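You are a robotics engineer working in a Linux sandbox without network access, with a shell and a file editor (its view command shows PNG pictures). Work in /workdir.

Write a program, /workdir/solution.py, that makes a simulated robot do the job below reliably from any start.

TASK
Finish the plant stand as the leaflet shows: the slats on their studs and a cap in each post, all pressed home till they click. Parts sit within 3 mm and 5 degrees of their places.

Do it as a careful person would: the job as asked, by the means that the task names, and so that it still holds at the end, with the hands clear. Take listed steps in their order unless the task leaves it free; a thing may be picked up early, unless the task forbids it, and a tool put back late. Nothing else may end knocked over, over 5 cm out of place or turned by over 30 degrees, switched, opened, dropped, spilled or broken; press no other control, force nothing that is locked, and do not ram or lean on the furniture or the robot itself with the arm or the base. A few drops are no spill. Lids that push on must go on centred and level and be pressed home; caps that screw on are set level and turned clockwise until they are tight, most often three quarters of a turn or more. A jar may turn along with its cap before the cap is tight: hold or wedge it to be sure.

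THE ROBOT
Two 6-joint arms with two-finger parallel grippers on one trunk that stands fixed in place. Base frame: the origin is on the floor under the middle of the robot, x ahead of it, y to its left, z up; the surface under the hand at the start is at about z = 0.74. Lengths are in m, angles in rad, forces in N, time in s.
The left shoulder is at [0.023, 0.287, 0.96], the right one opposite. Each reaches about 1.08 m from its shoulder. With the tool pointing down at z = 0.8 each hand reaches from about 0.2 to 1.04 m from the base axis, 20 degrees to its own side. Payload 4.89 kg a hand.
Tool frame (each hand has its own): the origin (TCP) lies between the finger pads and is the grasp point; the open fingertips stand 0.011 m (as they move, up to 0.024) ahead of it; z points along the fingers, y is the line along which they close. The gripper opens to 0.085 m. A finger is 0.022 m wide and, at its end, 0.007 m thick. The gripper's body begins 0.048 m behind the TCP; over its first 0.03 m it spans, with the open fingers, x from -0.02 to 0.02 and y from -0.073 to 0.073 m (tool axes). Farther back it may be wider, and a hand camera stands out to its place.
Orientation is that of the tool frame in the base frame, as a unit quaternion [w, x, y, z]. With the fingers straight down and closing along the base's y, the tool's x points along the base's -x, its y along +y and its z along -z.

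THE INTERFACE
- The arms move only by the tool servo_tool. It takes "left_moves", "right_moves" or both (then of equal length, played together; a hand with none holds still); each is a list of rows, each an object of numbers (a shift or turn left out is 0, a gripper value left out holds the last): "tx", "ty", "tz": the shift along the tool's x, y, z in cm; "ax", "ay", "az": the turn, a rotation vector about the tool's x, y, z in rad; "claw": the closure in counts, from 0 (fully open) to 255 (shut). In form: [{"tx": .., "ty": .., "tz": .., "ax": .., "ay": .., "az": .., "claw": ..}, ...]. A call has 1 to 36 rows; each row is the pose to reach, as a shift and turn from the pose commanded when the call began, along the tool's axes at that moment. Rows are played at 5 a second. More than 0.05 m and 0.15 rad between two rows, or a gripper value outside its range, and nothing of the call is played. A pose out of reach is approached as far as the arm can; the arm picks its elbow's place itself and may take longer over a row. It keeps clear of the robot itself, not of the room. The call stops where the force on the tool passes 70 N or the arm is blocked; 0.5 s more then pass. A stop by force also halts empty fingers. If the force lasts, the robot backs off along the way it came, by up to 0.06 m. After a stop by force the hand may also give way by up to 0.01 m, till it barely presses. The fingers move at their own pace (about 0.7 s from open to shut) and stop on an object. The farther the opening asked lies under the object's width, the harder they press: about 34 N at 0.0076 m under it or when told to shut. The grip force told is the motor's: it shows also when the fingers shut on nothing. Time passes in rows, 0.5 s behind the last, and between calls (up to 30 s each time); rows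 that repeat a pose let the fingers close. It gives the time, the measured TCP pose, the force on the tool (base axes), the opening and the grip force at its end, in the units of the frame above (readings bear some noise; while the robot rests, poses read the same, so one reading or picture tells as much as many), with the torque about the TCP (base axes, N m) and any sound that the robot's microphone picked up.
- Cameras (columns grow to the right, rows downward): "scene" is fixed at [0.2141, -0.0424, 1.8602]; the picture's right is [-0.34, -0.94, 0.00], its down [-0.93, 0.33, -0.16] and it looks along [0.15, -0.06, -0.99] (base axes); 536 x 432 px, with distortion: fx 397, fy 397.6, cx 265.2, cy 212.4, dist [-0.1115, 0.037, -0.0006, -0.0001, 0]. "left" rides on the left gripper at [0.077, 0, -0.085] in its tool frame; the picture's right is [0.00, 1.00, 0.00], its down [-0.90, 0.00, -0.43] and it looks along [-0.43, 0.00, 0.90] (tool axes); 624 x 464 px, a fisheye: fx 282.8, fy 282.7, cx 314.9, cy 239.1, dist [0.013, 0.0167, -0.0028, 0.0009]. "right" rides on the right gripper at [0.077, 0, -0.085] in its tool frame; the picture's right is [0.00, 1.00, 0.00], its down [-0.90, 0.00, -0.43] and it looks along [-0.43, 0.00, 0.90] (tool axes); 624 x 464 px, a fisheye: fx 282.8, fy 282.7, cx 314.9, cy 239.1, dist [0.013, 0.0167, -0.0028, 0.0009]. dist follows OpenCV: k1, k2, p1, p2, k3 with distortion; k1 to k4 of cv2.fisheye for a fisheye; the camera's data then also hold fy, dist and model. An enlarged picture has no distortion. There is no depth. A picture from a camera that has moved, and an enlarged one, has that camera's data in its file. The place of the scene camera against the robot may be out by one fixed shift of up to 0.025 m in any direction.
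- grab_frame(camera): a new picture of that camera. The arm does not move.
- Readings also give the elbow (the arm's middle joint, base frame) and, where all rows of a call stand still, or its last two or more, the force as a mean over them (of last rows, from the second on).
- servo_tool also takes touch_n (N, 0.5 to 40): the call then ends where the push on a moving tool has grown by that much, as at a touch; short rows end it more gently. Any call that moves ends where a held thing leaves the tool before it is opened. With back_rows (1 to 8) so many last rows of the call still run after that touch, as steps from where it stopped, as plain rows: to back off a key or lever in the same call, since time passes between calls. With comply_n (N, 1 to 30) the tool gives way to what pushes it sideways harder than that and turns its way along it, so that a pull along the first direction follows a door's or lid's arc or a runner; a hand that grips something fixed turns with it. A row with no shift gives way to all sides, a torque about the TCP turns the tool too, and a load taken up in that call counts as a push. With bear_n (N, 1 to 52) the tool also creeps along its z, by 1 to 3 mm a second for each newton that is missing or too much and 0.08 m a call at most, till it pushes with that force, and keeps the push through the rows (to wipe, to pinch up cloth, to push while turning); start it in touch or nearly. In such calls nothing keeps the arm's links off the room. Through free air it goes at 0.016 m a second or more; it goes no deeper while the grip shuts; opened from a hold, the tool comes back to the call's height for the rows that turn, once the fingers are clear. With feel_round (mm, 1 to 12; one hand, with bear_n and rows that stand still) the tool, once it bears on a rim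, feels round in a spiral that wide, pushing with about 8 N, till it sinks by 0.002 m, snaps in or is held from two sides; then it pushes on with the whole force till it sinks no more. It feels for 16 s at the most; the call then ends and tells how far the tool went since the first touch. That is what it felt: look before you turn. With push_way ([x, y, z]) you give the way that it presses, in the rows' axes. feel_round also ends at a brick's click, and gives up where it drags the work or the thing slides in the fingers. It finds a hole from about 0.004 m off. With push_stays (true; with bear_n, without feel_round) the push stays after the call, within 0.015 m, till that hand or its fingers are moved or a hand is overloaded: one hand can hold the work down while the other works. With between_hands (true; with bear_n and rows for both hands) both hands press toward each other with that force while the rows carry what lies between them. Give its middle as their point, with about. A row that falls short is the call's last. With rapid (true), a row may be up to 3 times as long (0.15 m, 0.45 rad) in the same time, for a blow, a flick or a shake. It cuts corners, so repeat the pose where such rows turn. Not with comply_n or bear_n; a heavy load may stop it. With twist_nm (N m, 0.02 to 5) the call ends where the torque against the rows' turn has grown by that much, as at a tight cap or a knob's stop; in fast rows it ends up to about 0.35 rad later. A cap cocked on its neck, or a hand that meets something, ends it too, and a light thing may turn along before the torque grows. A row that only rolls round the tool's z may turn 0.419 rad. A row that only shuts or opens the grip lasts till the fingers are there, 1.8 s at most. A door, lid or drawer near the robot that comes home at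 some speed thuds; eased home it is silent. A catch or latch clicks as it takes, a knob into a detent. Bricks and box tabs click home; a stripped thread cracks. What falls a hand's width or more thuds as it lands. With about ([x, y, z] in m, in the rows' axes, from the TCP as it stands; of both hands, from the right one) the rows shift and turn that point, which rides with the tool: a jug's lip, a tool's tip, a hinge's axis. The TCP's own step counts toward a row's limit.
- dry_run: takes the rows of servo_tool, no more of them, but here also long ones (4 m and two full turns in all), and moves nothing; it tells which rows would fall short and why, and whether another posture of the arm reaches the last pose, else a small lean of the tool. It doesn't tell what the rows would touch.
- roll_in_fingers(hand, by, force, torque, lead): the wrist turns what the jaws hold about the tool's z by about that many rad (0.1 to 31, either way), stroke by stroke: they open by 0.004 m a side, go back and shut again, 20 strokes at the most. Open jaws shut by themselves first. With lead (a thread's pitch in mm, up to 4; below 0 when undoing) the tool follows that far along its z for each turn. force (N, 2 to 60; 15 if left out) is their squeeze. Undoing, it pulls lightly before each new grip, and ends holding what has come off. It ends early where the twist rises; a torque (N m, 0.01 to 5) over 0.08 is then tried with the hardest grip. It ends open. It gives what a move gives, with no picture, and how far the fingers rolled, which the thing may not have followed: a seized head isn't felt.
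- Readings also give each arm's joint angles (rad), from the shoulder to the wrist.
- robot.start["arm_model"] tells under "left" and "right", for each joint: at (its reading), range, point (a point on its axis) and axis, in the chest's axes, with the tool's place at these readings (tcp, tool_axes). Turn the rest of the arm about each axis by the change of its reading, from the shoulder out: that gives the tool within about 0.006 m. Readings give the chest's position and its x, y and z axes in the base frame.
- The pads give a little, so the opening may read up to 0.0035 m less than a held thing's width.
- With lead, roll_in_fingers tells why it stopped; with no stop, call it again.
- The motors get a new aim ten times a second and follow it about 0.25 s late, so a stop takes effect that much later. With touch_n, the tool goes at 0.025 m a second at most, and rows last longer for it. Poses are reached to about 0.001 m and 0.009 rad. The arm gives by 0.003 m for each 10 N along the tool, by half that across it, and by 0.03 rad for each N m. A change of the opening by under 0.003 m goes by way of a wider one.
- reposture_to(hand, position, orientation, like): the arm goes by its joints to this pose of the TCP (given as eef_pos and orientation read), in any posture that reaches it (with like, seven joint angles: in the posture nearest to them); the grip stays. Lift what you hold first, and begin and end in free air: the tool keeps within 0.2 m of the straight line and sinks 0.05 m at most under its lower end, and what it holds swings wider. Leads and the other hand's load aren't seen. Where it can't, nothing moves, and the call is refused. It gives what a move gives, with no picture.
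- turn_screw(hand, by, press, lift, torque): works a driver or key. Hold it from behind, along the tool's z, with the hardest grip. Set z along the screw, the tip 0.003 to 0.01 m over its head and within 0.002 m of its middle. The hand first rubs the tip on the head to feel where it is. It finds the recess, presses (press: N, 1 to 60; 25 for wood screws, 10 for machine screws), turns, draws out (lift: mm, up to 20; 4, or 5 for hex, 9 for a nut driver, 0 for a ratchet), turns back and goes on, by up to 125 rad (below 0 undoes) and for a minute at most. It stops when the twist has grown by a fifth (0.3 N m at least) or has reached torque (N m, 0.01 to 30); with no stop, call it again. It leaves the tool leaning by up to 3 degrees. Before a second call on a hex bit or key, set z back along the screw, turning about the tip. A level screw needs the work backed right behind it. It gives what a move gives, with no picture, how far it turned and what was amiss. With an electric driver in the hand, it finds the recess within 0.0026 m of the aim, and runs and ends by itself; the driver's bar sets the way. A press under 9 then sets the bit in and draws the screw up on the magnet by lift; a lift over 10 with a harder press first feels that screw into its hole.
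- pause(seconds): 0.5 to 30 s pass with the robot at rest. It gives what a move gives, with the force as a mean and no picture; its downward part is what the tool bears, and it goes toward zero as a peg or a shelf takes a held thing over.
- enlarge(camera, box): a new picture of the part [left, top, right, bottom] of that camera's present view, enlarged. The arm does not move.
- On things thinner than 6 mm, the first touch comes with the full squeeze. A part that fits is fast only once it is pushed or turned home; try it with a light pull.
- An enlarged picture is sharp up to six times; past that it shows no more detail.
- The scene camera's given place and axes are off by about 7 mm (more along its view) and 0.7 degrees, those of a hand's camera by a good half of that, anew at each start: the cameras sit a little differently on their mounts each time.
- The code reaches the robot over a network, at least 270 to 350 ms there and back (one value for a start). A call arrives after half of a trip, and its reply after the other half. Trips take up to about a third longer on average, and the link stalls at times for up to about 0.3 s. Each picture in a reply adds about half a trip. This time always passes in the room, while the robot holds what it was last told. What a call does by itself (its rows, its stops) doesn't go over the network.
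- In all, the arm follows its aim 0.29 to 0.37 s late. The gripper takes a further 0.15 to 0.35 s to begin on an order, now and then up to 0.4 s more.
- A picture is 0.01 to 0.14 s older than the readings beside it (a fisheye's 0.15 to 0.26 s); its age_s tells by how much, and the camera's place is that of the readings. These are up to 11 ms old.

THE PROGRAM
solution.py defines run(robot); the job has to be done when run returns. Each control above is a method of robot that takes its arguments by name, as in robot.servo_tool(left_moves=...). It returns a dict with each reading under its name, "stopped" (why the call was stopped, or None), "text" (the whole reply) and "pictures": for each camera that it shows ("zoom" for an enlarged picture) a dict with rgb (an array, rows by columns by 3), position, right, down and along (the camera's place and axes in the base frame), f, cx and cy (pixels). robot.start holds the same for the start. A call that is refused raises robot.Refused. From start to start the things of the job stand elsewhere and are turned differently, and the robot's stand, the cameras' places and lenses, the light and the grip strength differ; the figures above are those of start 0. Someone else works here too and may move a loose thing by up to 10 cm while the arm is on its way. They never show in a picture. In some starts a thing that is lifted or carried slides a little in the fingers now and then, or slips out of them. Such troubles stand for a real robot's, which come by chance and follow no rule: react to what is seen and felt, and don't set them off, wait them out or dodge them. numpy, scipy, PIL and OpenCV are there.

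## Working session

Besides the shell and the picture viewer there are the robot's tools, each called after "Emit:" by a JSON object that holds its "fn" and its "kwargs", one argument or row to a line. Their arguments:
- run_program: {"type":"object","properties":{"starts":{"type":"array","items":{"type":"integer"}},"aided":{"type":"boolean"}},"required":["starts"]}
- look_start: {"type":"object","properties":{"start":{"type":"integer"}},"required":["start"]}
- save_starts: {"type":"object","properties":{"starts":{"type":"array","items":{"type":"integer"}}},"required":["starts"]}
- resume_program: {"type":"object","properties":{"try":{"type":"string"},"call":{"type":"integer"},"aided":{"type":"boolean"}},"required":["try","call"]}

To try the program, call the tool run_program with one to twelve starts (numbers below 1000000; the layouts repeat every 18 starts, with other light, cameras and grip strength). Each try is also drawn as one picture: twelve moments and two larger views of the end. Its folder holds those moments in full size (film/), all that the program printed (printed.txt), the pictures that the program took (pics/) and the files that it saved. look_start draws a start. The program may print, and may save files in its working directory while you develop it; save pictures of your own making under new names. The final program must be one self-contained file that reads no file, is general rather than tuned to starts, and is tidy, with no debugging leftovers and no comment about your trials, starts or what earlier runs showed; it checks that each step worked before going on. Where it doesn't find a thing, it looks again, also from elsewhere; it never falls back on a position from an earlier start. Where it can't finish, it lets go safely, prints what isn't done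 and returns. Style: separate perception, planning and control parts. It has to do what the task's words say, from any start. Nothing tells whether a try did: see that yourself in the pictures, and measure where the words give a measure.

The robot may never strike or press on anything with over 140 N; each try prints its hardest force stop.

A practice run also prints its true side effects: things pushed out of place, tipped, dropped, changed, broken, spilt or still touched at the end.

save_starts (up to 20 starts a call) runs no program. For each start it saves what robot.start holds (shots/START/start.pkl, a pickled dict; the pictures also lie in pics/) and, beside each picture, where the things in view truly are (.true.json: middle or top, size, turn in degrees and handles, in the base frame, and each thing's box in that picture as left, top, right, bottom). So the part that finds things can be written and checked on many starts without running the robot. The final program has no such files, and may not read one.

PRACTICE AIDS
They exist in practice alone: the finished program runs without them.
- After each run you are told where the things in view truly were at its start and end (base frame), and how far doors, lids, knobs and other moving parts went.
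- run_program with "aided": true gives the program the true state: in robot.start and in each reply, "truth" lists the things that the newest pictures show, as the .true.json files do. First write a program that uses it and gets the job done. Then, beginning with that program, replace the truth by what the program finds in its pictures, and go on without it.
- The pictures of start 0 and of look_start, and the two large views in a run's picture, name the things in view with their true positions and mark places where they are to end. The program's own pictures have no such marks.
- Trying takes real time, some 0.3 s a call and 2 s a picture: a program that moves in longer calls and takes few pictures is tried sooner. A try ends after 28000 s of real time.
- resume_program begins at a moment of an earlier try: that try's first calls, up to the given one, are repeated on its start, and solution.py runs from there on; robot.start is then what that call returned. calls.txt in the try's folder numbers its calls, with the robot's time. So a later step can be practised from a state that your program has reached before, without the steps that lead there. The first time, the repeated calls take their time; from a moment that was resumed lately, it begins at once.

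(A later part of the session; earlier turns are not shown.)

```bash
cd /workdir; cat src/p2.py
```

```text
# =====================================================================================================
# Perception
# =====================================================================================================


def ramp(values, zero, one):
    return np.clip((values - zero) / (one - zero), 0, 1)


def chroma(rgb):
    """Redness and blueness against green, as logarithms, so that they hardly depend on the light."""
    logs = np.log(rgb + 3.0)
    return logs[..., 0] - logs[..., 1], logs[..., 2] - logs[..., 1]


def colour_cast(picture):
    """The chroma of the gripper's own grey body, which fills the bottom middle of a hand camera's picture."""
    height, width = picture["rgb"].shape[:2]
    body = picture["rgb"][int(0.95 * height):, int(0.44 * width):int(0.56 * width)]
    return tuple(float(np.clip(value, -0.12, 0.12)) for value in chroma(body.reshape(-1, 3).mean(0)))


class View:
    """One picture with its camera; `blind` are the boxes of the robot's hand that hide part of it."""

    def __init__(self, picture, mount_error=np.zeros(6), cast=(0.0, 0.0), blind=Boxes()):
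        axes = np.array([picture["right"], picture["down"], picture["along"]], float).T
        self.reported = make_pose(Rotation.from_matrix(axes).as_matrix(), picture["position"])
        self.pose = nudged(self.reported, mount_error)
        self.rgb, self.cast, self.blind = picture["rgb"], cast, blind
        self.focal = np.array([picture["f"], picture.get("fy", picture["f"])], float)
        self.centre = np.array([picture["cx"], picture["cy"]], float)
        self.model, self.distortion = picture.get("model"), picture.get("dist")
        self._maps = None

    @property
    def origin(self):
        return self.pose[:3, 3]

    def project(self, points):
        """Pixels of points; those outside the lens's field land far outside the picture."""
        local = (np.asarray(points, float) - self.origin) @ self.pose[:3, :3]
        flat = local[..., :2] / np.maximum(local[..., 2:], 1e-6)
        radius = np.linalg.norm(flat, axis=-1, keepdims=True) + 1e-12
        field = 4.0
        if self.model == "fisheye":
            angle, field = np.arctan(radius), math.tan(1.08)
            flat = flat / radius * angle * np.polyval([*self.distortion[::-1], 1], angle ** 2)
        elif self.model == "radial":
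            flat, field = flat * np.polyval([*self.distortion[1::-1], 1], radius ** 2), 1.3
        return np.where(radius < field, self.centre + self.focal * flat, -1000.0)

    def contains(self, pixels, border=1):
        return ((pixels >= border) & (pixels <= np.array(self.rgb.shape[1::-1]) - 1 - border)).all(-1)

    def map(self, name):
        """The smoothed picture, or how much each pixel (0 to 1) has one of the scene's colours."""
        if self._maps is None:
            rgb = self.rgb.astype(np.float32)
            smooth = cv2.GaussianBlur(rgb, (0, 0), 0.7)
            red, blue = (cv2.GaussianBlur(tint - cast, (0, 0), 1.0) for tint, cast in zip(chroma(rgb), self.cast))
            vivid, hue = np.hypot(red, blue), np.degrees(np.arctan2(-blue, red))
            warm = ramp(vivid, 0.1, 0.18) * ramp(hue, 10, 20) * ramp(vivid, 0.95, 0.8)
            self._maps = {
                "smooth": smooth,
                "teal": ramp(-red, 0.2, 0.4) * ramp(blue - red, 0.15, 0.3) * ramp(blue, 0.25, 0.15),
                "wood": warm * ramp(hue, 61, 53),
                "board": warm * ramp(hue, 55, 61) * ramp(hue, 105, 95),
                "bench": ramp(vivid, 0.1, 0.16) * ramp(hue, 105, 115) * ramp(hue, 168, 160),
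                "black": ramp(np.hypot(red, blue - 0.02), 0.19, 0.09) * ramp(smooth[..., 1], 170, 130),
            }
        return self._maps[name]

    def sample(self, name, pixels):
        pixels = pixels.astype(np.float32)
        return cv2.remap(self.map(name).astype(np.float32, copy=False), pixels[..., 0], pixels[..., 1],
                         cv2.INTER_LINEAR)


class Sheet:
    """A grid on a level plane, onto which pictures are laid and shapes are cast as a camera sees them."""

    def __init__(self, pose, half_x, half_y, cell):
        self.pose, self.cell = pose, cell
        self.half = np.array([round(half_x / cell), round(half_y / cell)])
        self.shape = tuple(2 * self.half[::-1] + 1)

    def point(self, column, row):
        x, y = (np.asarray(column) - self.half[0]) * self.cell, (np.asarray(row) - self.half[1]) * self.cell
        return transform(self.pose, np.stack([x, y, np.zeros_like(x)], -1))

    def shadow(self, origin, boxes):
        """The cells that the boxes cover, seen from the origin."""
        mask = np.zeros(self.shape, np.uint8)
        local = inverse(self.pose)
        eye = transform(local, origin)
        rays = unit(transform(local, boxes.corners()) - eye)
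        cells = (eye[:2] + rays[..., :2] * (eye[2] / np.maximum(-rays[..., 2:], 0.05))) / self.cell + self.half
        for corners in np.round(cells * 8).astype(np.int32):
            cv2.fillConvexPoly(mask, cv2.convexHull(corners), 1, shift=3)
        return mask.astype(np.float32)

    def lay(self, view, names, hidden_by=Boxes()):
        """The view's colour maps on the sheet, followed by the mask of the cells that it sees."""
        pixels = view.project(self.point(*np.meshgrid(np.arange(self.shape[1]), np.arange(self.shape[0]))))
        above = hidden_by[hidden_by.corners()[..., 2].max(1, initial=0) > self.pose[2, 3] + 0.002]
        seen = view.contains(pixels) * (1 - self.shadow(view.origin, view.blind + above))
        return [view.sample(name, pixels) * seen for name in names] + [seen]

    def mosaic(self, views, names, hidden_by=Boxes()):
        """The mean of each colour map over the views that see a cell, followed by their number."""
        *sums, count = np.sum([self.lay(view, names, hidden_by) for view in views], axis=0)
        return [total / np.maximum(count, 1) for total in sums] + [count]


def correlate(image, template):
    return cv2.filter2D(image, -1, template, borderType=cv2.BORDER_CONSTANT)


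def peak(scores):
    _, best, _, (column, row) = cv2.minMaxLoc(scores)
    return best, column, row


def footprint(boxes, half, cell):
    """A template of the boxes as seen from straight above."""
    return Sheet(np.eye(4), half, half, cell).shadow(100 * Z, boxes)


def across(origin, points, tangents, outward):
    """Unit steps that cross a contour squarely, as seen from the origin, from its inside to its outside."""
    normals = unit(np.cross(tangents, points - origin))
    return normals * np.where((normals * outward).sum(1) < 0, -1, 1)[:, None]


def find_edges(view, points, normals, colour, span):
    """How far along each normal (within the span) the colour ends, and whether such an edge is there."""
    pixel = np.median(np.linalg.norm(points - view.origin, axis=1)) / view.focal[0]
    step = max(0.5 * pixel, span / 30)
    near, far = max(1, round(pixel / step)), max(3, round(max(3 * pixel, 0.0007) / step))
    count = math.ceil(span / step) + 1
    offsets = np.arange(-count - far, count + far + 1) * step
    pixels = view.project(points[:, None] + offsets[:, None] * normals[:, None])
    tones, likeness = view.sample("smooth", pixels) ** 0.8, view.sample(colour, pixels)

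    def moved(values, by):
        return values[:, far + by:far + by + 2 * count + 1]

    slope = np.linalg.norm(moved(tones, 1) - moved(tones, -1), axis=2)
    contrast = np.mean([moved(likeness, -by) - moved(likeness, by) for by in range(near, far + 1)], axis=0)
    merit = slope * np.maximum(contrast, 0) ** 2 / (1 + (offsets[far:-far] / span) ** 2)
    rows, best = np.arange(len(points)), 1 + merit[:, 1:-1].argmax(1)
    for _ in range(2):
        best = np.clip(best + np.argmax([slope[rows, best + by] for by in (-1, 0, 1)], axis=0) - 1, 1, 2 * count - 1)
    before, middle, after = (slope[rows, best + by] for by in (-1, 0, 1))
    fraction = np.clip(0.5 * (before - after) / np.minimum(before - 2 * middle + after, -1e-6), -0.5, 0.5)
    found = (contrast[rows, best] > 0.3) & view.contains(pixels[rows, best + far], border=3)
    return (best - count + fraction) * step, found


# ----- The stand


def search_stand(views, around, half, cell, yaws):
    """The level pose near `around` that best explains the teal in the views, and how well (0 to 1)."""
    levels = []
    for bars in (LOW_RAILS, HIGH_RAILS, CROSSBARS):
        sheet = Sheet(around @ shift(z=bars.centres[0, 2]), half + 0.2, half + 0.2, cell)
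        teal, count = sheet.mosaic(views, ["teal"])
        levels.append((bars, np.where(count > 0, teal, 0.1).astype(np.float32)))
    best = (-1.0, around)
    for yaw in yaws:
        total = 0
        for bars, teal in levels:
            inside, beside = (footprint(bars.grown(by).at(turn(Z, yaw)), 0.22, cell) for by in (-0.002, 0.03))
            total = total + correlate(teal, inside / inside.sum() - 0.5 * beside / beside.sum()) / len(levels)
        score, column, row = peak(total)
        if score / 0.8 > best[0]:
            x, y, _ = sheet.point(column, row)
            best = (score / 0.8, make_pose(around[:3, :3], (x, y, around[2, 3])) @ turn(Z, yaw))
    return best[1], best[0]


def find_stand(views):
    """The stand anywhere within the robot's reach, to about a centimetre."""
    middle = shift(0.65, 0, BENCH_HEIGHT + BOARD_THICKNESS)
    rough, _ = search_stand(views, middle, 0.55, 0.008, np.radians(np.arange(0, 360, 5)))
    return search_stand(views, rough, 0.03, 0.003, np.radians(np.arange(-6, 6.1, 1)))


@dataclass
class Sighting:
    """Points on a post's opening (stand's axes), each on a plane through the camera (normals in its axes)."""
    view: View
    post: int
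    points: np.ndarray
    normals: np.ndarray


def sight_posts(view, stand, posts, hidden_by=Boxes(), stray=0.02):
    """The edges of the open posts that the view shows within `stray` of where they are expected."""
    cell = 0.0005
    hole, mouth, rim = (footprint(Boxes([(0, 0, 0)], [(half, half, 0)]), 0.014, cell)
                        for half in (OPENING_HALF - 0.002, OPENING_HALF - 0.0005, POST_HALF - 0.0005))
    rim = rim - mouth
    sides = np.repeat([X, Y, -X, -Y], 9, axis=0)
    tangents = np.cross(Z, sides)
    outline = OPENING_HALF * (sides + tangents * np.tile(np.linspace(-0.72, 0.72, 9), 4)[:, None])
    sightings = []
    for post in posts:
        top = stand @ shift(*POST_TOPS[post])
        if unit(view.origin - top[:3, 3])[2] < 0.45:
            continue
        others = hidden_by + POSTS[np.arange(len(POSTS)) != post].at(stand)
        sheet = Sheet(top, stray + 0.014, stray + 0.014, cell)
        teal, black, seen = sheet.lay(view, ["teal", "black"], others)
        scores = correlate(2 * black - seen, hole / hole.sum()) + correlate(2 * teal - seen, rim / rim.sum())
        edge = len(hole) // 2
        score, column, row = peak(scores[edge:-edge, edge:-edge])
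        if score < 0.6:
            continue
        points = transform(make_pose(top[:3, :3], sheet.point(column + edge, row + edge)), outline)
        normals = across(view.origin, points, tangents @ top[:3, :3].T, sides @ top[:3, :3].T)
        offsets, found = find_edges(view, points, normals, "black", 0.0015)
        found &= ~(view.blind + others).crossed_by(view.origin, points)
        if (found.reshape(4, -1).sum(1) >= 3).sum() >= 3:
            rays = points + offsets[:, None] * normals - view.origin
            planes = unit(np.cross(tangents @ top[:3, :3].T, rays)) @ view.pose[:3, :3]
            sightings.append(Sighting(view, post, (POST_TOPS[post] + outline)[found], planes[found]))
    return sightings


def misfit(sighting, stand, camera):
    """In millimetres, how far the sighted points lie off their planes."""
    return 1000 * (transform(inverse(camera) @ stand, sighting.points) * sighting.normals).sum(1)


def fit_stand(sightings, stand):
    """The stand slid and turned on its support to fit the sightings, and the typical misfit (mm)."""
    def placed(values):
        return nudged(stand, np.array([values[0], values[1], 0, 0, 0, values[2] * 5]) / 1000)

    def errors(values):
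        return np.concatenate([misfit(one, placed(values), one.view.pose) for one in sightings] + [values * 0.2])

    result = least_squares(errors, np.zeros(3), loss="soft_l1", f_scale=0.2)
    return placed(result.x), float(np.median(np.abs(result.fun[:-3])))


def calibrate(sightings, stand):
    """Solve together for the stand's pose and the camera's error on its mount; also gives the typical misfit (mm)."""
    scale = np.array([0.02, 0.02, 0.001, 0.05] + [0.004] * 3 + [0.007] * 3)

    def unpack(values):
        values = values * scale
        return nudged(stand, np.array([*values[:3], 0, 0, values[3]])), values[4:]

    def errors(values):
        pose, mount = unpack(values)
        return np.concatenate([misfit(one, pose, nudged(one.view.reported, mount)) for one in sightings] + [0.3 * values])

    result = least_squares(errors, np.zeros(len(scale)), loss="soft_l1", f_scale=0.3)
    return *unpack(result.x), float(np.median(np.abs(result.fun[:-len(scale)])))


def relocate_stand(scene, views, hidden_by=Boxes()):
    """Correct the stand's pose by the open posts in the views; tells how many of them were seen."""
    sightings = [sighting for view in views for sighting in
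                 sight_posts(view, scene.stand, scene.open_posts(), hidden_by + scene.mounted(), stray=0.012)]
    if not sightings:
        return 0
    stand, typical = fit_stand(sightings, scene.stand)
    if typical > 0.4:
        return 0
    scene.stand = stand
    return len({sighting.post for sighting in sightings})


def find_board(views, stand):
    """The pose of the parts board that the stand is on."""
    sheet = Sheet(stand, 0.36, 0.6, 0.003)
    board, wood, bench, _ = sheet.mosaic(views, ["board", "wood", "bench"], STAND.at(stand))
    evidence = (board + 0.1 * wood - bench).astype(np.float32)
    stencil = Sheet(np.eye(4), 0.25, 0.45, sheet.cell)
    (_, column, row), yaw = max((peak(correlate(evidence, stencil.shadow(100 * Z, BOARD.at(turn(Z, yaw))))), yaw)
                                for yaw in np.radians(np.arange(-10, 10.1, 0.5)))
    return make_pose(stand[:3, :3], sheet.point(column, row)) @ turn(Z, yaw)


def find_bench_top(views, board):
    """The bench's top around the board, in the board's axes. It is taken to go on where no end is seen."""
    sheet = Sheet(board @ shift(z=-BOARD_THICKNESS), 0.3, 0.6, 0.002)
    black, _ = sheet.mosaic(views, ["black"])
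    limits = []
    for axis, half in enumerate(BOARD.halves[0, :2]):
        band = round(BOARD.halves[0, 1 - axis] / sheet.cell)
        floor = np.median(np.moveaxis(black, axis, 0)[sheet.half[1 - axis] - band:sheet.half[1 - axis] + band], axis=0)
        places = (np.arange(len(floor)) - sheet.half[axis]) * sheet.cell
        limits += [way * (way * places[(way * places > half) & (floor > 0.4)]).min(initial=1.0) for way in (-1, 1)]
    return Boxes.spanning([(*limits, -0.5, -BOARD_THICKNESS)])


# ----- The loose parts


def outline(kind, pose, origin):
    """Points and outward normals of the part's silhouette, seen from the origin."""
    points, normals = [], []
    eye = transform(inverse(pose), origin)
    for index, (centre, half, radius) in enumerate(zip(kind.shape.centres, kind.shape.halves, kind.rounding)):
        core, own, steps = half - radius, [], []
        for along, first, second in ((0, 1, 2), (1, 2, 0), (2, 0, 1)):
            for a, b in itertools.product((-1, 1), repeat=2):
                if (a * (eye - centre)[first] > core[first]) == (b * (eye - centre)[second] > core[second]):
                    continue
                count = int(np.clip(core[along] / 0.0007, 4, 30))
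                edge = np.zeros((count, 3))
                edge[:, along] = np.linspace(-0.95, 0.95, count) * core[along]
                edge[:, first], edge[:, second] = a * core[first], b * core[second]
                step = across(eye, centre + edge, np.eye(3)[along], a * np.eye(3)[first] + b * np.eye(3)[second])
                own.append(centre + edge + radius * step)
                steps.append(step)
        own, steps = np.concatenate(own), np.concatenate(steps)
        free = ~kind.shape[np.arange(len(kind.shape)) != index].crossed_by(eye, own + 0.0002 * steps, beyond=9)
        points.append(own[free])
        normals.append(steps[free])
    return transform(pose, np.concatenate(points)), np.concatenate(normals) @ pose[:3, :3].T


def rings(pose, origin):
    """Points and outward normals of the two black rings on a slat's top, seen from the origin."""
    angles = np.tile(np.linspace(0, 2 * math.pi, 24, endpoint=False), 2)
    spokes = np.stack([np.cos(angles), np.sin(angles), 0 * angles], 1)
    points = transform(pose, RING_RADIUS * spokes + np.repeat([X, -X], 24, axis=0) * HALF_SPAN + SLAT.top * Z)
    spokes = spokes @ pose[:3, :3].T
    facing = unit(origin - points) @ pose[:3, 2] > 0.25
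    return points[facing], across(origin, points, np.cross(pose[:3, 2], spokes), spokes)[facing]


def visible_edges(kind, pose, view, hidden_by, span):
    """For each contour of the part that the view should show: (colour, points, normals, offsets, found)."""
    contours = [(kind.colour, *outline(kind, pose, view.origin))]
    if kind is SLAT:
        contours.append(("black", *rings(pose, view.origin)))
    for colour, points, normals in contours:
        clear = view.contains(view.project(points), border=4)
        clear &= ~(view.blind + hidden_by).crossed_by(view.origin, points)
        if clear.sum() >= 3:
            yield colour, points[clear], normals[clear], *find_edges(view, points[clear], normals[clear], colour, span)


@dataclass
class Fit:
    pose: np.ndarray
    agreement: float     # share of the expected edges that are where the pose puts them
    ring_agreement: float
    edges: int


def fit_part(kind, pose, views, spread, hidden_by=Boxes(), spans=(0.005, 0.003, 0.002, 0.0012, 0.0012), axes=None):
    """Refine a part's pose on its edges in the views.

    `spread` is how far the pose may be off: three shifts and three turns along `axes` (the part's own by default).
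    """
    start = pose
    axes = pose[:3, :3] if axes is None else axes
    for span in spans:
        matches = [match[1:] for view in views for match in visible_edges(kind, pose, view, hidden_by, span)]
        if not matches:
            return Fit(pose, 0.0, 0.0, 0)
        points, normals, offsets, found = (np.concatenate(field) for field in zip(*matches))
        rows = np.hstack([normals @ axes, np.cross(points - pose[:3, 3], normals) @ axes])[found]
        drift = np.concatenate([(pose - start)[:3, 3] @ axes, rotation_vector(pose[:3, :3] @ start[:3, :3].T) @ axes])
        prior, step = (0.0005 / np.asarray(spread)) ** 2, np.zeros(6)
        for tolerance in (span, span / 2, span / 4, span / 4):
            weights = 1 / (1 + ((offsets[found] - rows @ step) / tolerance) ** 2) ** 2
            step = np.linalg.solve((rows.T * weights) @ rows + np.diag(prior),
                                   (rows.T * weights) @ offsets[found] - prior * drift)
        pose = make_pose(turn(axes @ step[3:])[:3, :3] @ pose[:3, :3], pose[:3, 3] + axes @ step[:3])
    return judge_part(kind, pose, views, hidden_by)


def judge_part(kind, pose, views, hidden_by=Boxes(), tolerance=0.0006):
    hits, ring_hits = [], []
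    for view in views:
        pixel = np.linalg.norm(view.origin - pose[:3, 3]) / view.focal[0]
        for colour, _, _, offsets, found in visible_edges(kind, pose, view, hidden_by, 2 * tolerance + pixel):
            (hits if colour == kind.colour else ring_hits).extend(found & (np.abs(offsets) < tolerance + pixel / 2))
    return Fit(pose, float(np.mean(hits + ring_hits or 0)), float(np.mean(ring_hits or 0)), len(hits + ring_hits))


def contrast_template(shape, rim):
    """Scores 1 where a colour fills the shape and stays off a rim that many cells wide."""
    around = cv2.dilate(shape, cv2.getStructuringElement(cv2.MORPH_ELLIPSE, (2 * rim + 1,) * 2)) - shape
    return shape / shape.sum(), around / around.sum()


def spot_slats(sheet, wood, seen, threshold=0.45):
    """Slats in a mosaic, best first, as (score, level pose)."""
    yaws = np.radians(np.arange(0, 180, 3))
    evidence = np.where(seen > 0, wood, 0.35).astype(np.float32)
    shapes = [footprint(SLAT.shape.at(turn(Z, yaw)), 0.125, sheet.cell) for yaw in yaws]
    scores = np.array([correlate(evidence, inside - 0.35 * around)
                       for inside, around in (contrast_template(shape, 4) for shape in shapes)])
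    found = []
    while len(found) < 9:
        index, row, column = np.unravel_index(scores.argmax(), scores.shape)
        if scores[index, row, column] < threshold:
            break
        pose = make_pose(sheet.pose[:3, :3], sheet.point(column, row)) @ turn(Z, yaws[index])
        found.append((float(scores[index, row, column]), pose))
        taken = sheet.shadow(pose[:3, 3] + 100 * Z, SLAT.shape.at(pose))
        for score, shape in zip(scores, shapes):
            score[correlate(taken, shape / shape.sum()) > 0.2] = 0
    return found


def spot_caps(sheet, black, ground, threshold=0.4):
    """Black lumps of a cap's size that lie on the bench or the board, best first, as (score, position)."""
    reach = np.hypot(*np.mgrid[-15:16, -15:16]) * sheet.cell
    inside, around = (mask.astype(np.float32) / mask.sum() for mask in (reach < 0.011, abs(reach - 0.025) < 0.004))
    scores = correlate(black, inside - 0.6 * around) * (correlate(ground, around) > 0.25)
    found = []
    while len(found) < 12:
        score, column, row = peak(scores)
        if score < threshold:
            break
        found.append((score, sheet.point(column, row)))
        cv2.circle(scores, (column, row), round(0.022 / sheet.cell), 0, -1)
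    return found


def cap_postures():
    """The rotations in which a cap can rest: upright, upside down and on its side."""
    return [turn(Z, math.radians(yaw)) @ turn(Y, roll)
            for roll, whole in ((0, 90), (math.pi, 90), (CAP_LYING, 360)) for yaw in range(0, whole, 10)]


def search_cap(views, near, supports, hidden_by, stray, rotations):
    """Poses of a cap within `stray` of a point, best first, by its silhouette in the views."""
    cell, guesses = 0.001, []
    for support in supports:
        middle = shift(near[0], near[1], support + 0.013)
        sheet, stencil = Sheet(middle, stray + 0.036, stray + 0.036, cell), Sheet(middle, 0.036, 0.036, cell)
        layers = [sheet.lay(view, ["black"], hidden_by) for view in views]
        for rotation in rotations:
            pose = resting(CAP, rotation, near[0], near[1], support)
            scores = 0
            for view, (black, seen) in zip(views, layers):
                inside, around = contrast_template(stencil.shadow(view.origin, CAP.shape.grown(-0.0004).at(pose)), 3)
                scores = scores + cv2.matchTemplate((black + 0.4 * (1 - seen)).astype(np.float32),
                                                    inside - 0.5 * around, cv2.TM_CCORR) / len(views)
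            away = np.hypot(*(np.indices(scores.shape) - len(scores) // 2)) * cell
            score, column, row = peak(scores - 2 * np.maximum(away - 0.008, 0).astype(np.float32))
            guesses.append((score, shift(*(np.array([column, row]) - len(scores) // 2) * cell) @ pose))
    return sorted(guesses, key=lambda guess: -guess[0])


def measure_cap(views, near, supports, hidden_by, stray=0.015):
    """The best fit of a cap near a point, in whichever way it rests; None if there is no cap."""
    guesses = search_cap(views, near, supports, hidden_by, stray, cap_postures())
    tried, fits = [], []
    for score, pose in guesses:
        if score < max(0.4, guesses[0][0] - 0.15) or len(tried) == 8:
            break
        if all(angle_between(pose[:3, 2], other[:3, 2]) > 0.5 for other in tried):
            tried.append(pose)
            fits.append(fit_part(CAP, pose, views, [0.004, 0.004, 0.001, 0.004, 0.004, 0.2], hidden_by,
                                 spans=(0.003, 0.002, 0.0012, 0.0012), axes=np.eye(3)))
    return max(fits, key=lambda fit: fit.agreement, default=None)


def measure_slat(views, near, hidden_by):
    """The best fit of a slat that lies about like `near`, on whichever face."""
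    fits = []
    for roll in (0, 0.35, -0.35, math.pi / 2, -math.pi / 2):
        fits.append(fit_part(SLAT, near @ turn(X, roll), views, [0.01, 0.01, 0.01, 0.2, 0.05, 0.05], hidden_by,
                             spans=(0.008, 0.005, 0.003, 0.002, 0.0012, 0.0012)))
        if fits[-1].agreement > 0.85:
            break
    return max(fits, key=lambda fit: fit.agreement)



def measure_part(scene, kind, near, views, itself=None):
    """The fit of a loose part about at `near` in the closest views; None if they do not bear it out."""
    point, hidden_by = near[:3, 3], scene.assembly() + scene.loose(without=itself)
    views = [view for view in views if view.contains(view.project(point), border=-40 if kind is SLAT else 8)
             and (kind is SLAT or not (view.blind + hidden_by).crossed_by(view.origin, point[None])[0])]
    views = sorted(views, key=lambda view: np.linalg.norm(view.origin - point) / view.focal[0])[:3]
    if not views:
        return None
    fit = measure_slat(views, near, hidden_by) if kind is SLAT else measure_cap(views, point, scene.supports(), hidden_by)
    return fit if fit and fit.agreement > 0.55 and fit.edges >= 30 else None


def update_parts(scene, views, centre, half_x, half_y):
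    """In a region of the bench: measure the known parts anew, forget those that are gone and add new ones."""
    sheet = Sheet(make_pose(scene.board[:3, :3], (*centre[:2], scene.board[2, 3] + 0.006)), half_x, half_y, 0.002)
    for part in sorted(scene.parts, key=lambda part: distance(part.pose, sheet.pose)):
        if (np.abs(transform(inverse(sheet.pose), part.pose[:3, 3])[:2]) < (half_x, half_y)).all():
            fit = measure_part(scene, part.kind, part.pose, views, part)
            if fit:
                part.pose = fit.pose
            elif judge_part(part.kind, part.pose, views, scene.assembly() + scene.loose(without=part)).edges >= 30:
                scene.parts.remove(part)
    wood, black, board, bench, seen = sheet.mosaic(views, ["wood", "black", "board", "bench"],
                                                   (scene.assembly() + scene.loose()).grown(0.004))
    guesses = [(SLAT, pose) for _, pose in spot_slats(sheet, wood, seen)]
    guesses += [(CAP, shift(*point)) for _, point in spot_caps(sheet, black, board + bench + wood)]
    for kind, pose in guesses:
        fit = measure_part(scene, kind, pose, views)
        if fit and kind.shape.at(fit.pose).gap_to(scene.loose() + TRUNK) > -0.006:
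            scene.parts.append(Part(kind, fit.pose))


def measure_held(kind, expected, tool, view):
    """The fit of a part in the fingers, where it may have slid along the pads and turned between them."""
    spread = [0.004, 0.0007, 0.002 if kind is SLAT else 0.0007, 0.005, 0.1 if kind is SLAT else 0.02, 0.005]
    best = fit_part(kind, expected, [view], spread, axes=tool[:3, :3], spans=(0.003, 0.002, 0.0012, 0.0008, 0.0008))
    return best
```

```bash
cd /workdir; cat src/p3.py
```

```text
# =====================================================================================================
# Planning
# =====================================================================================================

FINGERS_DOWN = turn(Y, math.pi)
SIGHT_LINE = unit(np.array([-0.24, 0.0, 1.0]))
APPROACH = 0.05
LIFT = 0.03
ENTRY_GAP = 0.004
RELEASE = 0.0036


def backed(pose, by):
    return pose @ shift(z=-by)


def lean(pose):
    return angle_between(pose[:3, 2], -Z)


@functools.cache
def attitudes():
    """Tool orientations to choose from: every yaw, upright or leaning to any side."""
    leans = [np.eye(4)] + [turn((math.cos(way), math.sin(way), 0), amount)
                           for amount in (0.22, 0.45, 0.7) for way in np.radians(np.arange(0, 360, 45))]
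    return [leaning @ turn(Z, yaw) @ FINGERS_DOWN for leaning in leans for yaw in np.radians(np.arange(0, 360, 30))]


# ----- The arm


def rods(*links):
    """Boxes around links, each given as (start, end, radius)."""
    starts, ends, radii = (np.array(field) for field in zip(*links))
    along = unit(ends - starts)
    side = unit(np.cross(along, Z + 0.001 * X))
    halves = np.stack([np.linalg.norm(ends - starts, axis=1) / 2, 0.9 * radii, 0.9 * radii], 1)
    return Boxes((starts + ends) / 2, halves, np.stack([along, side, np.cross(along, side)], 2), margins=0.005)


@dataclass
class Posture:
    roll: float       # the last joint's angle
    strain: float     # 0 at ease, 1 at the limit for plans; what lies beyond is kept for corrections
    joints: tuple     # shoulder, elbow, first wrist joint, wrist centre
    axes: tuple       # toward the upper arm's side, along the middle wrist joint, along the tool

    def links(self):
        """Base, shoulder, upper arm, elbow, forearm and the three links of the wrist."""
        (shoulder, elbow, bend, wrist), (side, middle, tool) = self.joints, self.axes
        return rods((shoulder - 0.16 * Z, shoulder + 0.07 * Z, 0.068), (shoulder, shoulder + 0.2 * side, 0.06),
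                    (shoulder + 0.138 * side, elbow + 0.138 * side, 0.05),
                    (elbow - 0.05 * side, elbow + 0.2 * side, 0.06), (elbow, bend, 0.042),
                    (bend - 0.05 * side, bend + 0.134 * side, 0.04), (wrist - 0.16 * middle, wrist, 0.04),
                    (wrist - 0.06 * tool, wrist + 0.1 * tool, 0.04))


class Arm:
    """An arm's kinematics in its elbow-up posture, with the lengths taken from the robot's own model."""

    def __init__(self, model, chest):
        points, axes = transform(chest, model["point"]), np.array(model["axis"]) @ chest[:3, :3].T
        wrist = points[5] + axes[5] * ((points[6] - points[5]) @ axes[5])
        self.shoulder, self.offset = points[0], (wrist - points[0]) @ axes[1]
        self.upper, self.fore, self.drop = (np.linalg.norm(np.cross(end - start, axes[1])) for start, end in
                                            ((points[1], points[3]), (points[3], points[4]), (points[4], wrist)))
        self.tool = np.linalg.norm(transform(chest, model["tcp"]) - wrist)
        self.parking = self.pose_at(np.array([0.5, math.copysign(0.48, self.shoulder[1]), 1.2]), -Z, 0.0)

    def _wrist(self, position, axis):
        """The wrist centre, the normal of the arm's plane and the axis of the middle wrist joint."""
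        wrist = position - self.tool * axis
        x, y, _ = wrist - self.shoulder
        heading = math.atan2(y, x) - math.asin(self.offset / max(math.hypot(x, y), abs(self.offset)))
        cos, sin = math.cos(heading), math.sin(heading)
        middle = np.array([-axis[2] * cos, -axis[2] * sin, axis[0] * cos + axis[1] * sin])
        return wrist, np.array([-sin, cos, 0.0]), middle / math.sqrt(middle @ middle)

    def pose_at(self, position, axis, roll):
        middle = self._wrist(position, axis)[2]
        return make_pose(np.array([-middle, np.cross(middle, axis), axis]).T, position) @ turn(Z, roll)

    def roll(self, pose):
        middle = self._wrist(pose[:3, 3], pose[:3, 2])[2]
        return math.atan2(middle @ pose[:3, 1], -middle @ pose[:3, 0])

    def posture(self, pose):
        """How the arm stands with the tool at this pose; None where it cannot."""
        wrist, normal, middle = self._wrist(pose[:3, 3], pose[:3, 2])
        ahead, roll = np.array([normal[1], -normal[0], 0.0]), self.roll(pose)
        bend = wrist - self.drop * middle - self.offset * normal
        out, up = (bend - self.shoulder) @ ahead, bend[2] - self.shoulder[2]
        fold = math.acos(max(-1, min(1, (out ** 2 + up ** 2 - self.upper ** 2 - self.fore ** 2)
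                                     / (2 * self.upper * self.fore))))
        if not 0.2 < fold < 2.75 or abs(roll) > 3.0 or out < 0.03:
            return None
        rise = math.atan2(up, out) + math.atan2(self.fore * math.sin(fold), self.upper + self.fore * math.cos(fold))
        elbow = self.shoulder + self.upper * (math.cos(rise) * ahead + math.sin(rise) * Z)
        strain = max(0.0, (0.95 - fold) / 0.5, (fold - 2.2) / 0.4, (abs(roll) - 2.0) / 0.85, (0.2 - out) / 0.12)
        return Posture(roll, strain, (self.shoulder, elbow, bend, wrist),
                       (math.copysign(1, self.offset) * normal, middle, pose[:3, 2]))

    def crossing(self, pose):
        """A cost for reaching over toward the other arm."""
        return max(0.0, 0.2 - pose[1, 3] / self.shoulder[1] * 0.6)

    def shape(self, pose):
        posture = self.posture(pose)
        return hand_shape(FULL_OPENING).at(pose) + (posture.links() if posture else Boxes())


# ----- Grasps


@dataclass(eq=False)
class Grasp:
    tool: np.ndarray     # the tool's pose in the part's axes
    width: float
    off_centre: float
    cost: float


@functools.cache
def grasps_of(kind):
    """Every way to hold the part between two opposite faces, cheaper the more of the pads bears on them."""
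    if kind is SLAT:
        holds, slides = [(1, SLAT.shape), (2, SLAT.shape)], np.arange(-3, 4) * 0.03
    else:
        end_to_end = Boxes.spanning([(-0.01, 0.01, -0.01, 0.01, -CAP.top - CAP.engagement, CAP.top)])
        holds, slides = [(0, CAP.shape[:1]), (1, CAP.shape[:1]), (2, end_to_end)], np.arange(-1, 2) * 0.006
    pad = np.mgrid[-0.0105:0.011:0.001, 0:1, -0.0195:0:0.001].reshape(3, -1).T
    grasps = []
    for (index, held), way, angle in itertools.product(holds, (1, -1), np.radians(np.arange(0, 360, 6))):
        closing, first, width = way * np.eye(3)[index], np.eye(3)[index - 2], 2 * held.halves[0, index]
        attitude = make_pose(np.array([first, closing, np.cross(first, closing)]).T, held.centres[0]) @ turn(Y, angle)
        if kind is SLAT and abs(attitude[0, 2]) > 0.6:
            continue
        for slide, depth in itertools.product(slides, np.array([4.5, 3, 1.5, 0, -2, -3.5, -5, -7, -9]) / 1000):
            tips = (shift(x=slide) @ attitude if kind is SLAT else attitude @ shift(x=slide)) @ shift(z=depth)
            square_millimetres = (np.abs(transform(tips, pad) - held.centres) <= held.halves).all(1).sum()
            if square_millimetres >= 40:
                cost = max(0.0, 1 - square_millimetres / 195) + 15 * (abs(slide) + 0.0045 - depth)
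                grasps.append(Grasp(backed(tips, fingertip(width)), width, abs(slide), cost))
    return grasps


@dataclass(eq=False)
class Transfer:
    """One hand's way to take a part to a goal, which is its seat or else a free place on the board."""
    side: str
    part: Part
    grasp: Grasp
    opening: float
    goal: np.ndarray
    seat: Seat | None
    cost: float


def entry_and_overhead(kind, goal, grip, stand):
    """The tool poses just before the part enters its seat, and from where the camera sees both apart."""
    entry = shift(z=kind.engagement + ENTRY_GAP) @ goal
    short = stand[2, 3] + POST_TOPS[:, 2].max() + 0.015 - kind.shape.at(entry).corners()[..., 2].min()
    return entry @ grip, backed(entry @ grip, max(0.045, short / math.cos(lean(entry @ grip))))


class Planner:
    """Plans for one arm among given obstacles."""

    def __init__(self, side, arm, scene, obstacles):
        self.side, self.arm, self.scene, self.obstacles = side, arm, scene, obstacles
        self._openings = {}

    def gap(self, pose, gear, strain=math.inf):
        """The least room around the arm and the `gear` on its tool; -1 where the arm cannot go."""
        posture = self.arm.posture(pose)
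        if posture is None or posture.strain > strain:
            return -1.0
        hand, links = gear.at(pose), posture.links()
        gap = (hand + links[3:]).gap_to(self.obstacles)
        own = min(hand.gap_to(links[:5], enough=0.001), links[5:].gap_to(links[:3], enough=0.001))
        return gap if own > 0 else min(gap, own)

    def allows(self, poses, gear, room=0.0):
        return all(self.gap(pose, gear, strain=1) >= room for pose in poses)

    # ----- Routes

    def _leg(self, start, goal):
        """Poses along a straight line on which the last joint turns evenly, so that it stays within its range."""
        rolls = [self.arm.roll(start), self.arm.roll(goal)]
        sweep = abs(rolls[1] - rolls[0]) + angle_between(start[:3, 2], goal[:3, 2])
        count = max(1, math.ceil(distance(start, goal) / 0.03), math.ceil(sweep / 0.12))
        blends = [(share, start + share * (goal - start)) for share in np.arange(1, count) / count]
        return [self.arm.pose_at(blend[:3, 3], unit(blend[:3, 2]), np.interp(share, (0, 1), rolls))
                for share, blend in blends] + [goal, goal]

    def _raised(self, pose, height, inward):
        toward_shoulder = unit((self.arm.shoulder - pose[:3, 3]) * (1, 1, 0))
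        return shift(*max(0.0, height - pose[2, 3]) * (Z + inward * toward_shoulder)) @ pose

    def route(self, start, goal, gear, room=0.014):
        """Poses from start to goal that keep `room` free, or near the ends as much as these have; None if none."""
        ends = [(end, self.gap(end, gear)) for end in (start, goal)]
        if ends[1][1] < -0.01:
            return None

        def clear(pose):
            needed = min([room] + [gap - 0.001 + 0.1 * distance(pose, end) for end, gap in ends])
            return self.gap(pose, gear) >= needed

        hub = self.arm.pose_at(np.array([0.5, self.arm.shoulder[1] / 3, 1.05]), -Z,
                               (self.arm.roll(start) + self.arm.roll(goal)) / 2)
        heights = (0, 0.86, 0.9, 0.95, 1.0, 1.07)
        for through, inward, height in itertools.product(([], [hub]), (0, 0.4, -0.4, 1), heights):
            corners = [start, self._raised(start, height, inward), *through, self._raised(goal, height, inward), goal]
            path = [pose for before, after in itertools.pairwise(corners) if not np.allclose(before, after)
                    for pose in self._leg(before, after)]
            if all(map(clear, path[::4])) and all(map(clear, path)):
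                return path or [goal]
        return None

    # ----- Places to look and to press from

    def viewpoints(self, target, reach, gear, now, earlier=(), vary_roll=False):
        """A few (cost, tool pose) that show the target from about `reach` away and unlike the earlier views."""
        options = []
        for attitude, stretch in itertools.product(attitudes(), (1.0, 1.3, 1.7)):
            sight = attitude[:3, :3] @ SIGHT_LINE
            pose = shift(*target - stretch * reach * sight - (attitude @ CAMERA_MOUNT)[:3, 3]) @ attitude
            posture = self.arm.posture(pose)
            if posture is None or posture.strain > 1 or pose[2, 3] > 1.2:
                continue
            cost = (abs(angle_between(sight, -Z) - 0.35) + 0.4 * lean(pose) + 2 * (stretch - 1)
                    + 0.3 * posture.strain + 0.08 * abs(posture.roll - self.arm.roll(now)) + self.arm.crossing(pose))
            for view in earlier:
                cost += 2 * math.exp(-(angle_between(sight, unit(target - view.origin)) / 0.4) ** 2)
                cost += vary_roll * math.exp(-angle_between(pose[:3, 1], view.pose[:3, 0]) ** 2)
            options.append((cost, pose))
        around = target + 0.018 * np.array([Z, X, Y, -X, -Y])
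        screens = self.scene.assembly()
        screens = screens[[screens[index:index + 1].gap_to(Boxes([target], [(0.02,) * 3])) > 0
                           for index in range(len(screens))]]
        free = (option for option in sorted(options, key=lambda option: option[0])
                if self.allows([option[1]], gear, room=0.025))

        def spoilt(eye):
            behind = eye + (around - eye) * (eye[2] - min(self.scene.supports())) / (eye[2] - around[:, 2:])
            return 3 * screens.crossed_by(eye, around).mean() + 1.5 * (1 - self.scene.over_bench(behind).mean())

        return [(cost + spoilt((pose @ CAMERA_MOUNT)[:3, 3]), pose) for cost, pose in itertools.islice(free, 40)]

    def pressing(self, point, now):
        """The tool pose at which the shut fingertips rest on a point from above; None if there is none."""
        options = []
        for attitude in [make_pose(now[:3, :3]), *attitudes()]:
            lowest = np.clip(-attitude[2, :2] / 0.1, -1, 1) * (PAD_HALF_WIDTH, 0.007)
            pose = shift(*point) @ attitude @ shift(-lowest[0], -lowest[1], -fingertip(0))
            options.append((3 * lean(pose) + turn_between(pose, now), pose))
        return next((pose for _, pose in sorted(options, key=lambda option: option[0])
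                     if self.allows([shift(z=0.004) @ pose, shift(z=0.02) @ pose], hand_shape(0))), None)

    # ----- Transfers

    def _opening(self, part, grasp):
        """The widest useful opening with which the hand gets to this grasp; None if it cannot."""
        if (part, grasp) not in self._openings:
            tool, found = part.pose @ grasp.tool, None
            for opening in grasp.width + np.array([0.007, 0.014, 0.022]):
                if not self.allows([backed(tool, by) for by in (0, APPROACH / 2, APPROACH)],
                                   hand_shape(grasp.width, opening)):
                    break
                found = opening
            self._openings[part, grasp] = found if self.arm.posture(shift(z=LIFT) @ tool) else None
        return self._openings[part, grasp]

    def way_in(self, kind, goal, grip, width, seated, strain=1):
        """The tool pose from which a held part is lowered onto its goal; None if the hand cannot get it there."""
        tool = goal @ grip
        above = entry_and_overhead(kind, goal, grip, self.scene.stand) if seated else [shift(z=LIFT) @ tool]
        gear = hand_shape(width, width + (RELEASE if seated else 3 * RELEASE))
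        return above[-1] if all(self.gap(pose, gear, strain) >= 0 for pose in (tool, backed(tool, LIFT), *above)) else None

    def _has_routes(self, plan, above):
        tool, grasp = plan.part.pose @ plan.grasp.tool, plan.grasp
        laden = hand_shape(grasp.width) + plan.part.kind.shape.at(inverse(grasp.tool))
        return (self.route(self.arm.parking, backed(tool, APPROACH), hand_shape(plan.opening))
                and self.route(shift(z=LIFT) @ tool, above, laden))

    def transfer(self, part, goals, seat=None):
        """The cheapest way to take the part to one of the goals, which differ only in yaw; None if there is none."""
        grasps = grasps_of(part.kind)
        tools = np.array([grasp.tool for grasp in grasps])
        taking, giving = (np.arccos(np.clip(-(pose @ tools)[:, 2, 2], -1, 1)) for pose in (part.pose, goals[0]))
        costs = np.array([grasp.cost for grasp in grasps]) + 0.5 * (taking + giving) + taking ** 2 + giving ** 2
        if seat:
            costs += 2 * giving + 1.5 * np.maximum(0, -(goals[0] @ tools)[:, 2, 0])
            costs[[grasp.off_centre > 0.04 for grasp in grasps]] = math.inf
        costs[np.maximum(taking, giving) > (0.65 if seat else 1.05)] = math.inf
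        best = None
        for index in np.argsort(costs):
            if costs[index] >= (best.cost if best else math.inf):
                break
            grasp = grasps[index]
            before = self.arm.posture(part.pose @ grasp.tool)
            for goal in goals if before and before.strain <= 1 else ():
                after = self.arm.posture(goal @ grasp.tool)
                if after is None or after.strain > 1:
                    continue
                cost = (costs[index] + 0.2 * (before.strain + after.strain) + 0.05 * abs(after.roll - before.roll)
                        + self.arm.crossing(part.pose) + self.arm.crossing(goal))
                opening = None if best and cost >= best.cost else self._opening(part, grasp)
                above = self.way_in(part.kind, goal, grasp.tool, grasp.width, bool(seat)) if opening else None
                if above is not None:
                    cost += 2500 * (grasp.width + 0.022 - opening) ** 2
                    plan = Transfer(self.side, part, grasp, opening, goal, seat, cost)
                    if (best is None or cost < best.cost) and self._has_routes(plan, above):
                        best = plan
        return best


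def free_places(scene, part, tilt, near):
    """Lists of poses, one list a place, in which the part can rest on the board with room around it."""
    others = scene.loose(without=part) + Boxes.spanning([(-0.11, 0.11, -0.185, 0.185, 0, 0.15)]).at(scene.stand)
    places = []
    for x, y in itertools.product(np.arange(-0.14, 0.11, 0.04), np.arange(-0.36, 0.37, 0.04)):
        poses = [resting(part.kind, turn(Z, k * math.pi / 2) @ tilt, x, y, 0) for k in range(4)]
        poses = [scene.board @ pose for pose in poses
                 if (np.abs(part.kind.shape.at(pose).corners()[..., :2]) < BOARD.halves[0, :2] - 0.004).all()]
        rooms = [part.kind.shape.at(pose).gap_to(others, enough=0.06) for pose in poses]
        if max(rooms, default=0) > 0.015:
            roomy = [pose for pose, room in zip(poses, rooms) if room > max(rooms) - 0.005]
            places.append((distance(roomy[0], near) - 8 * max(rooms), roomy))
    chosen = []
    for _, poses in sorted(places, key=lambda place: place[0]):
        if all(distance(poses[0], other[0]) > 0.1 for other in chosen):
            chosen.append(poses)
    return chosen


def parts_for(scene, seat):
    """The loose parts that fit the seat, first the one that leaves the shortest ways for all the rest."""
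    parts = [part for part in scene.parts if part.kind is seat.kind]
    seats = [other for other in scene.seats if other.kind is seat.kind and not other.filled]
    ways = np.array([[distance(part.pose, scene.stand @ other.place) for other in seats] for part in parts])
    ways = ways.reshape(len(parts), len(seats))
    meant = [parts[row] for row, column in zip(*linear_sum_assignment(ways ** 2)) if seats[column] is seat]
    return sorted(parts, key=lambda part: (part.failures, part not in meant, distance(part.pose, scene.stand @ seat.place)))


def plan_transfer(planners, part, seat, stops=2):
    """Straight to the seat if one grasp serves both ends; else to the first of at most so many stops on the board."""
    def cheapest(goals, seated=None):
        plans = (planner.transfer(part, goals, seated) for planner in planners)
        return min(filter(None, plans), key=lambda plan: plan.cost, default=None)

    scene = planners[0].scene
    home = scene.stand @ seat.place
    plan = cheapest(part.kind.alike(home), seat)
    if plan:
        return plan
    postures = [(np.eye(4), 0)] + [(tilt, 1) for tilt in CAP.alike(turn(Y, CAP_LYING)) if part.kind is CAP]
    for tilt, further in (posture for posture in postures if posture[1] < stops):
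        for goals in free_places(scene, part, tilt, home):
            plans = filter(None, (cheapest([goal]) for goal in goals))
            for plan in sorted(plans, key=lambda plan: plan.cost):
                if plan_transfer(planners, Part(part.kind, plan.goal), seat, further):
                    return plan
    return None
```

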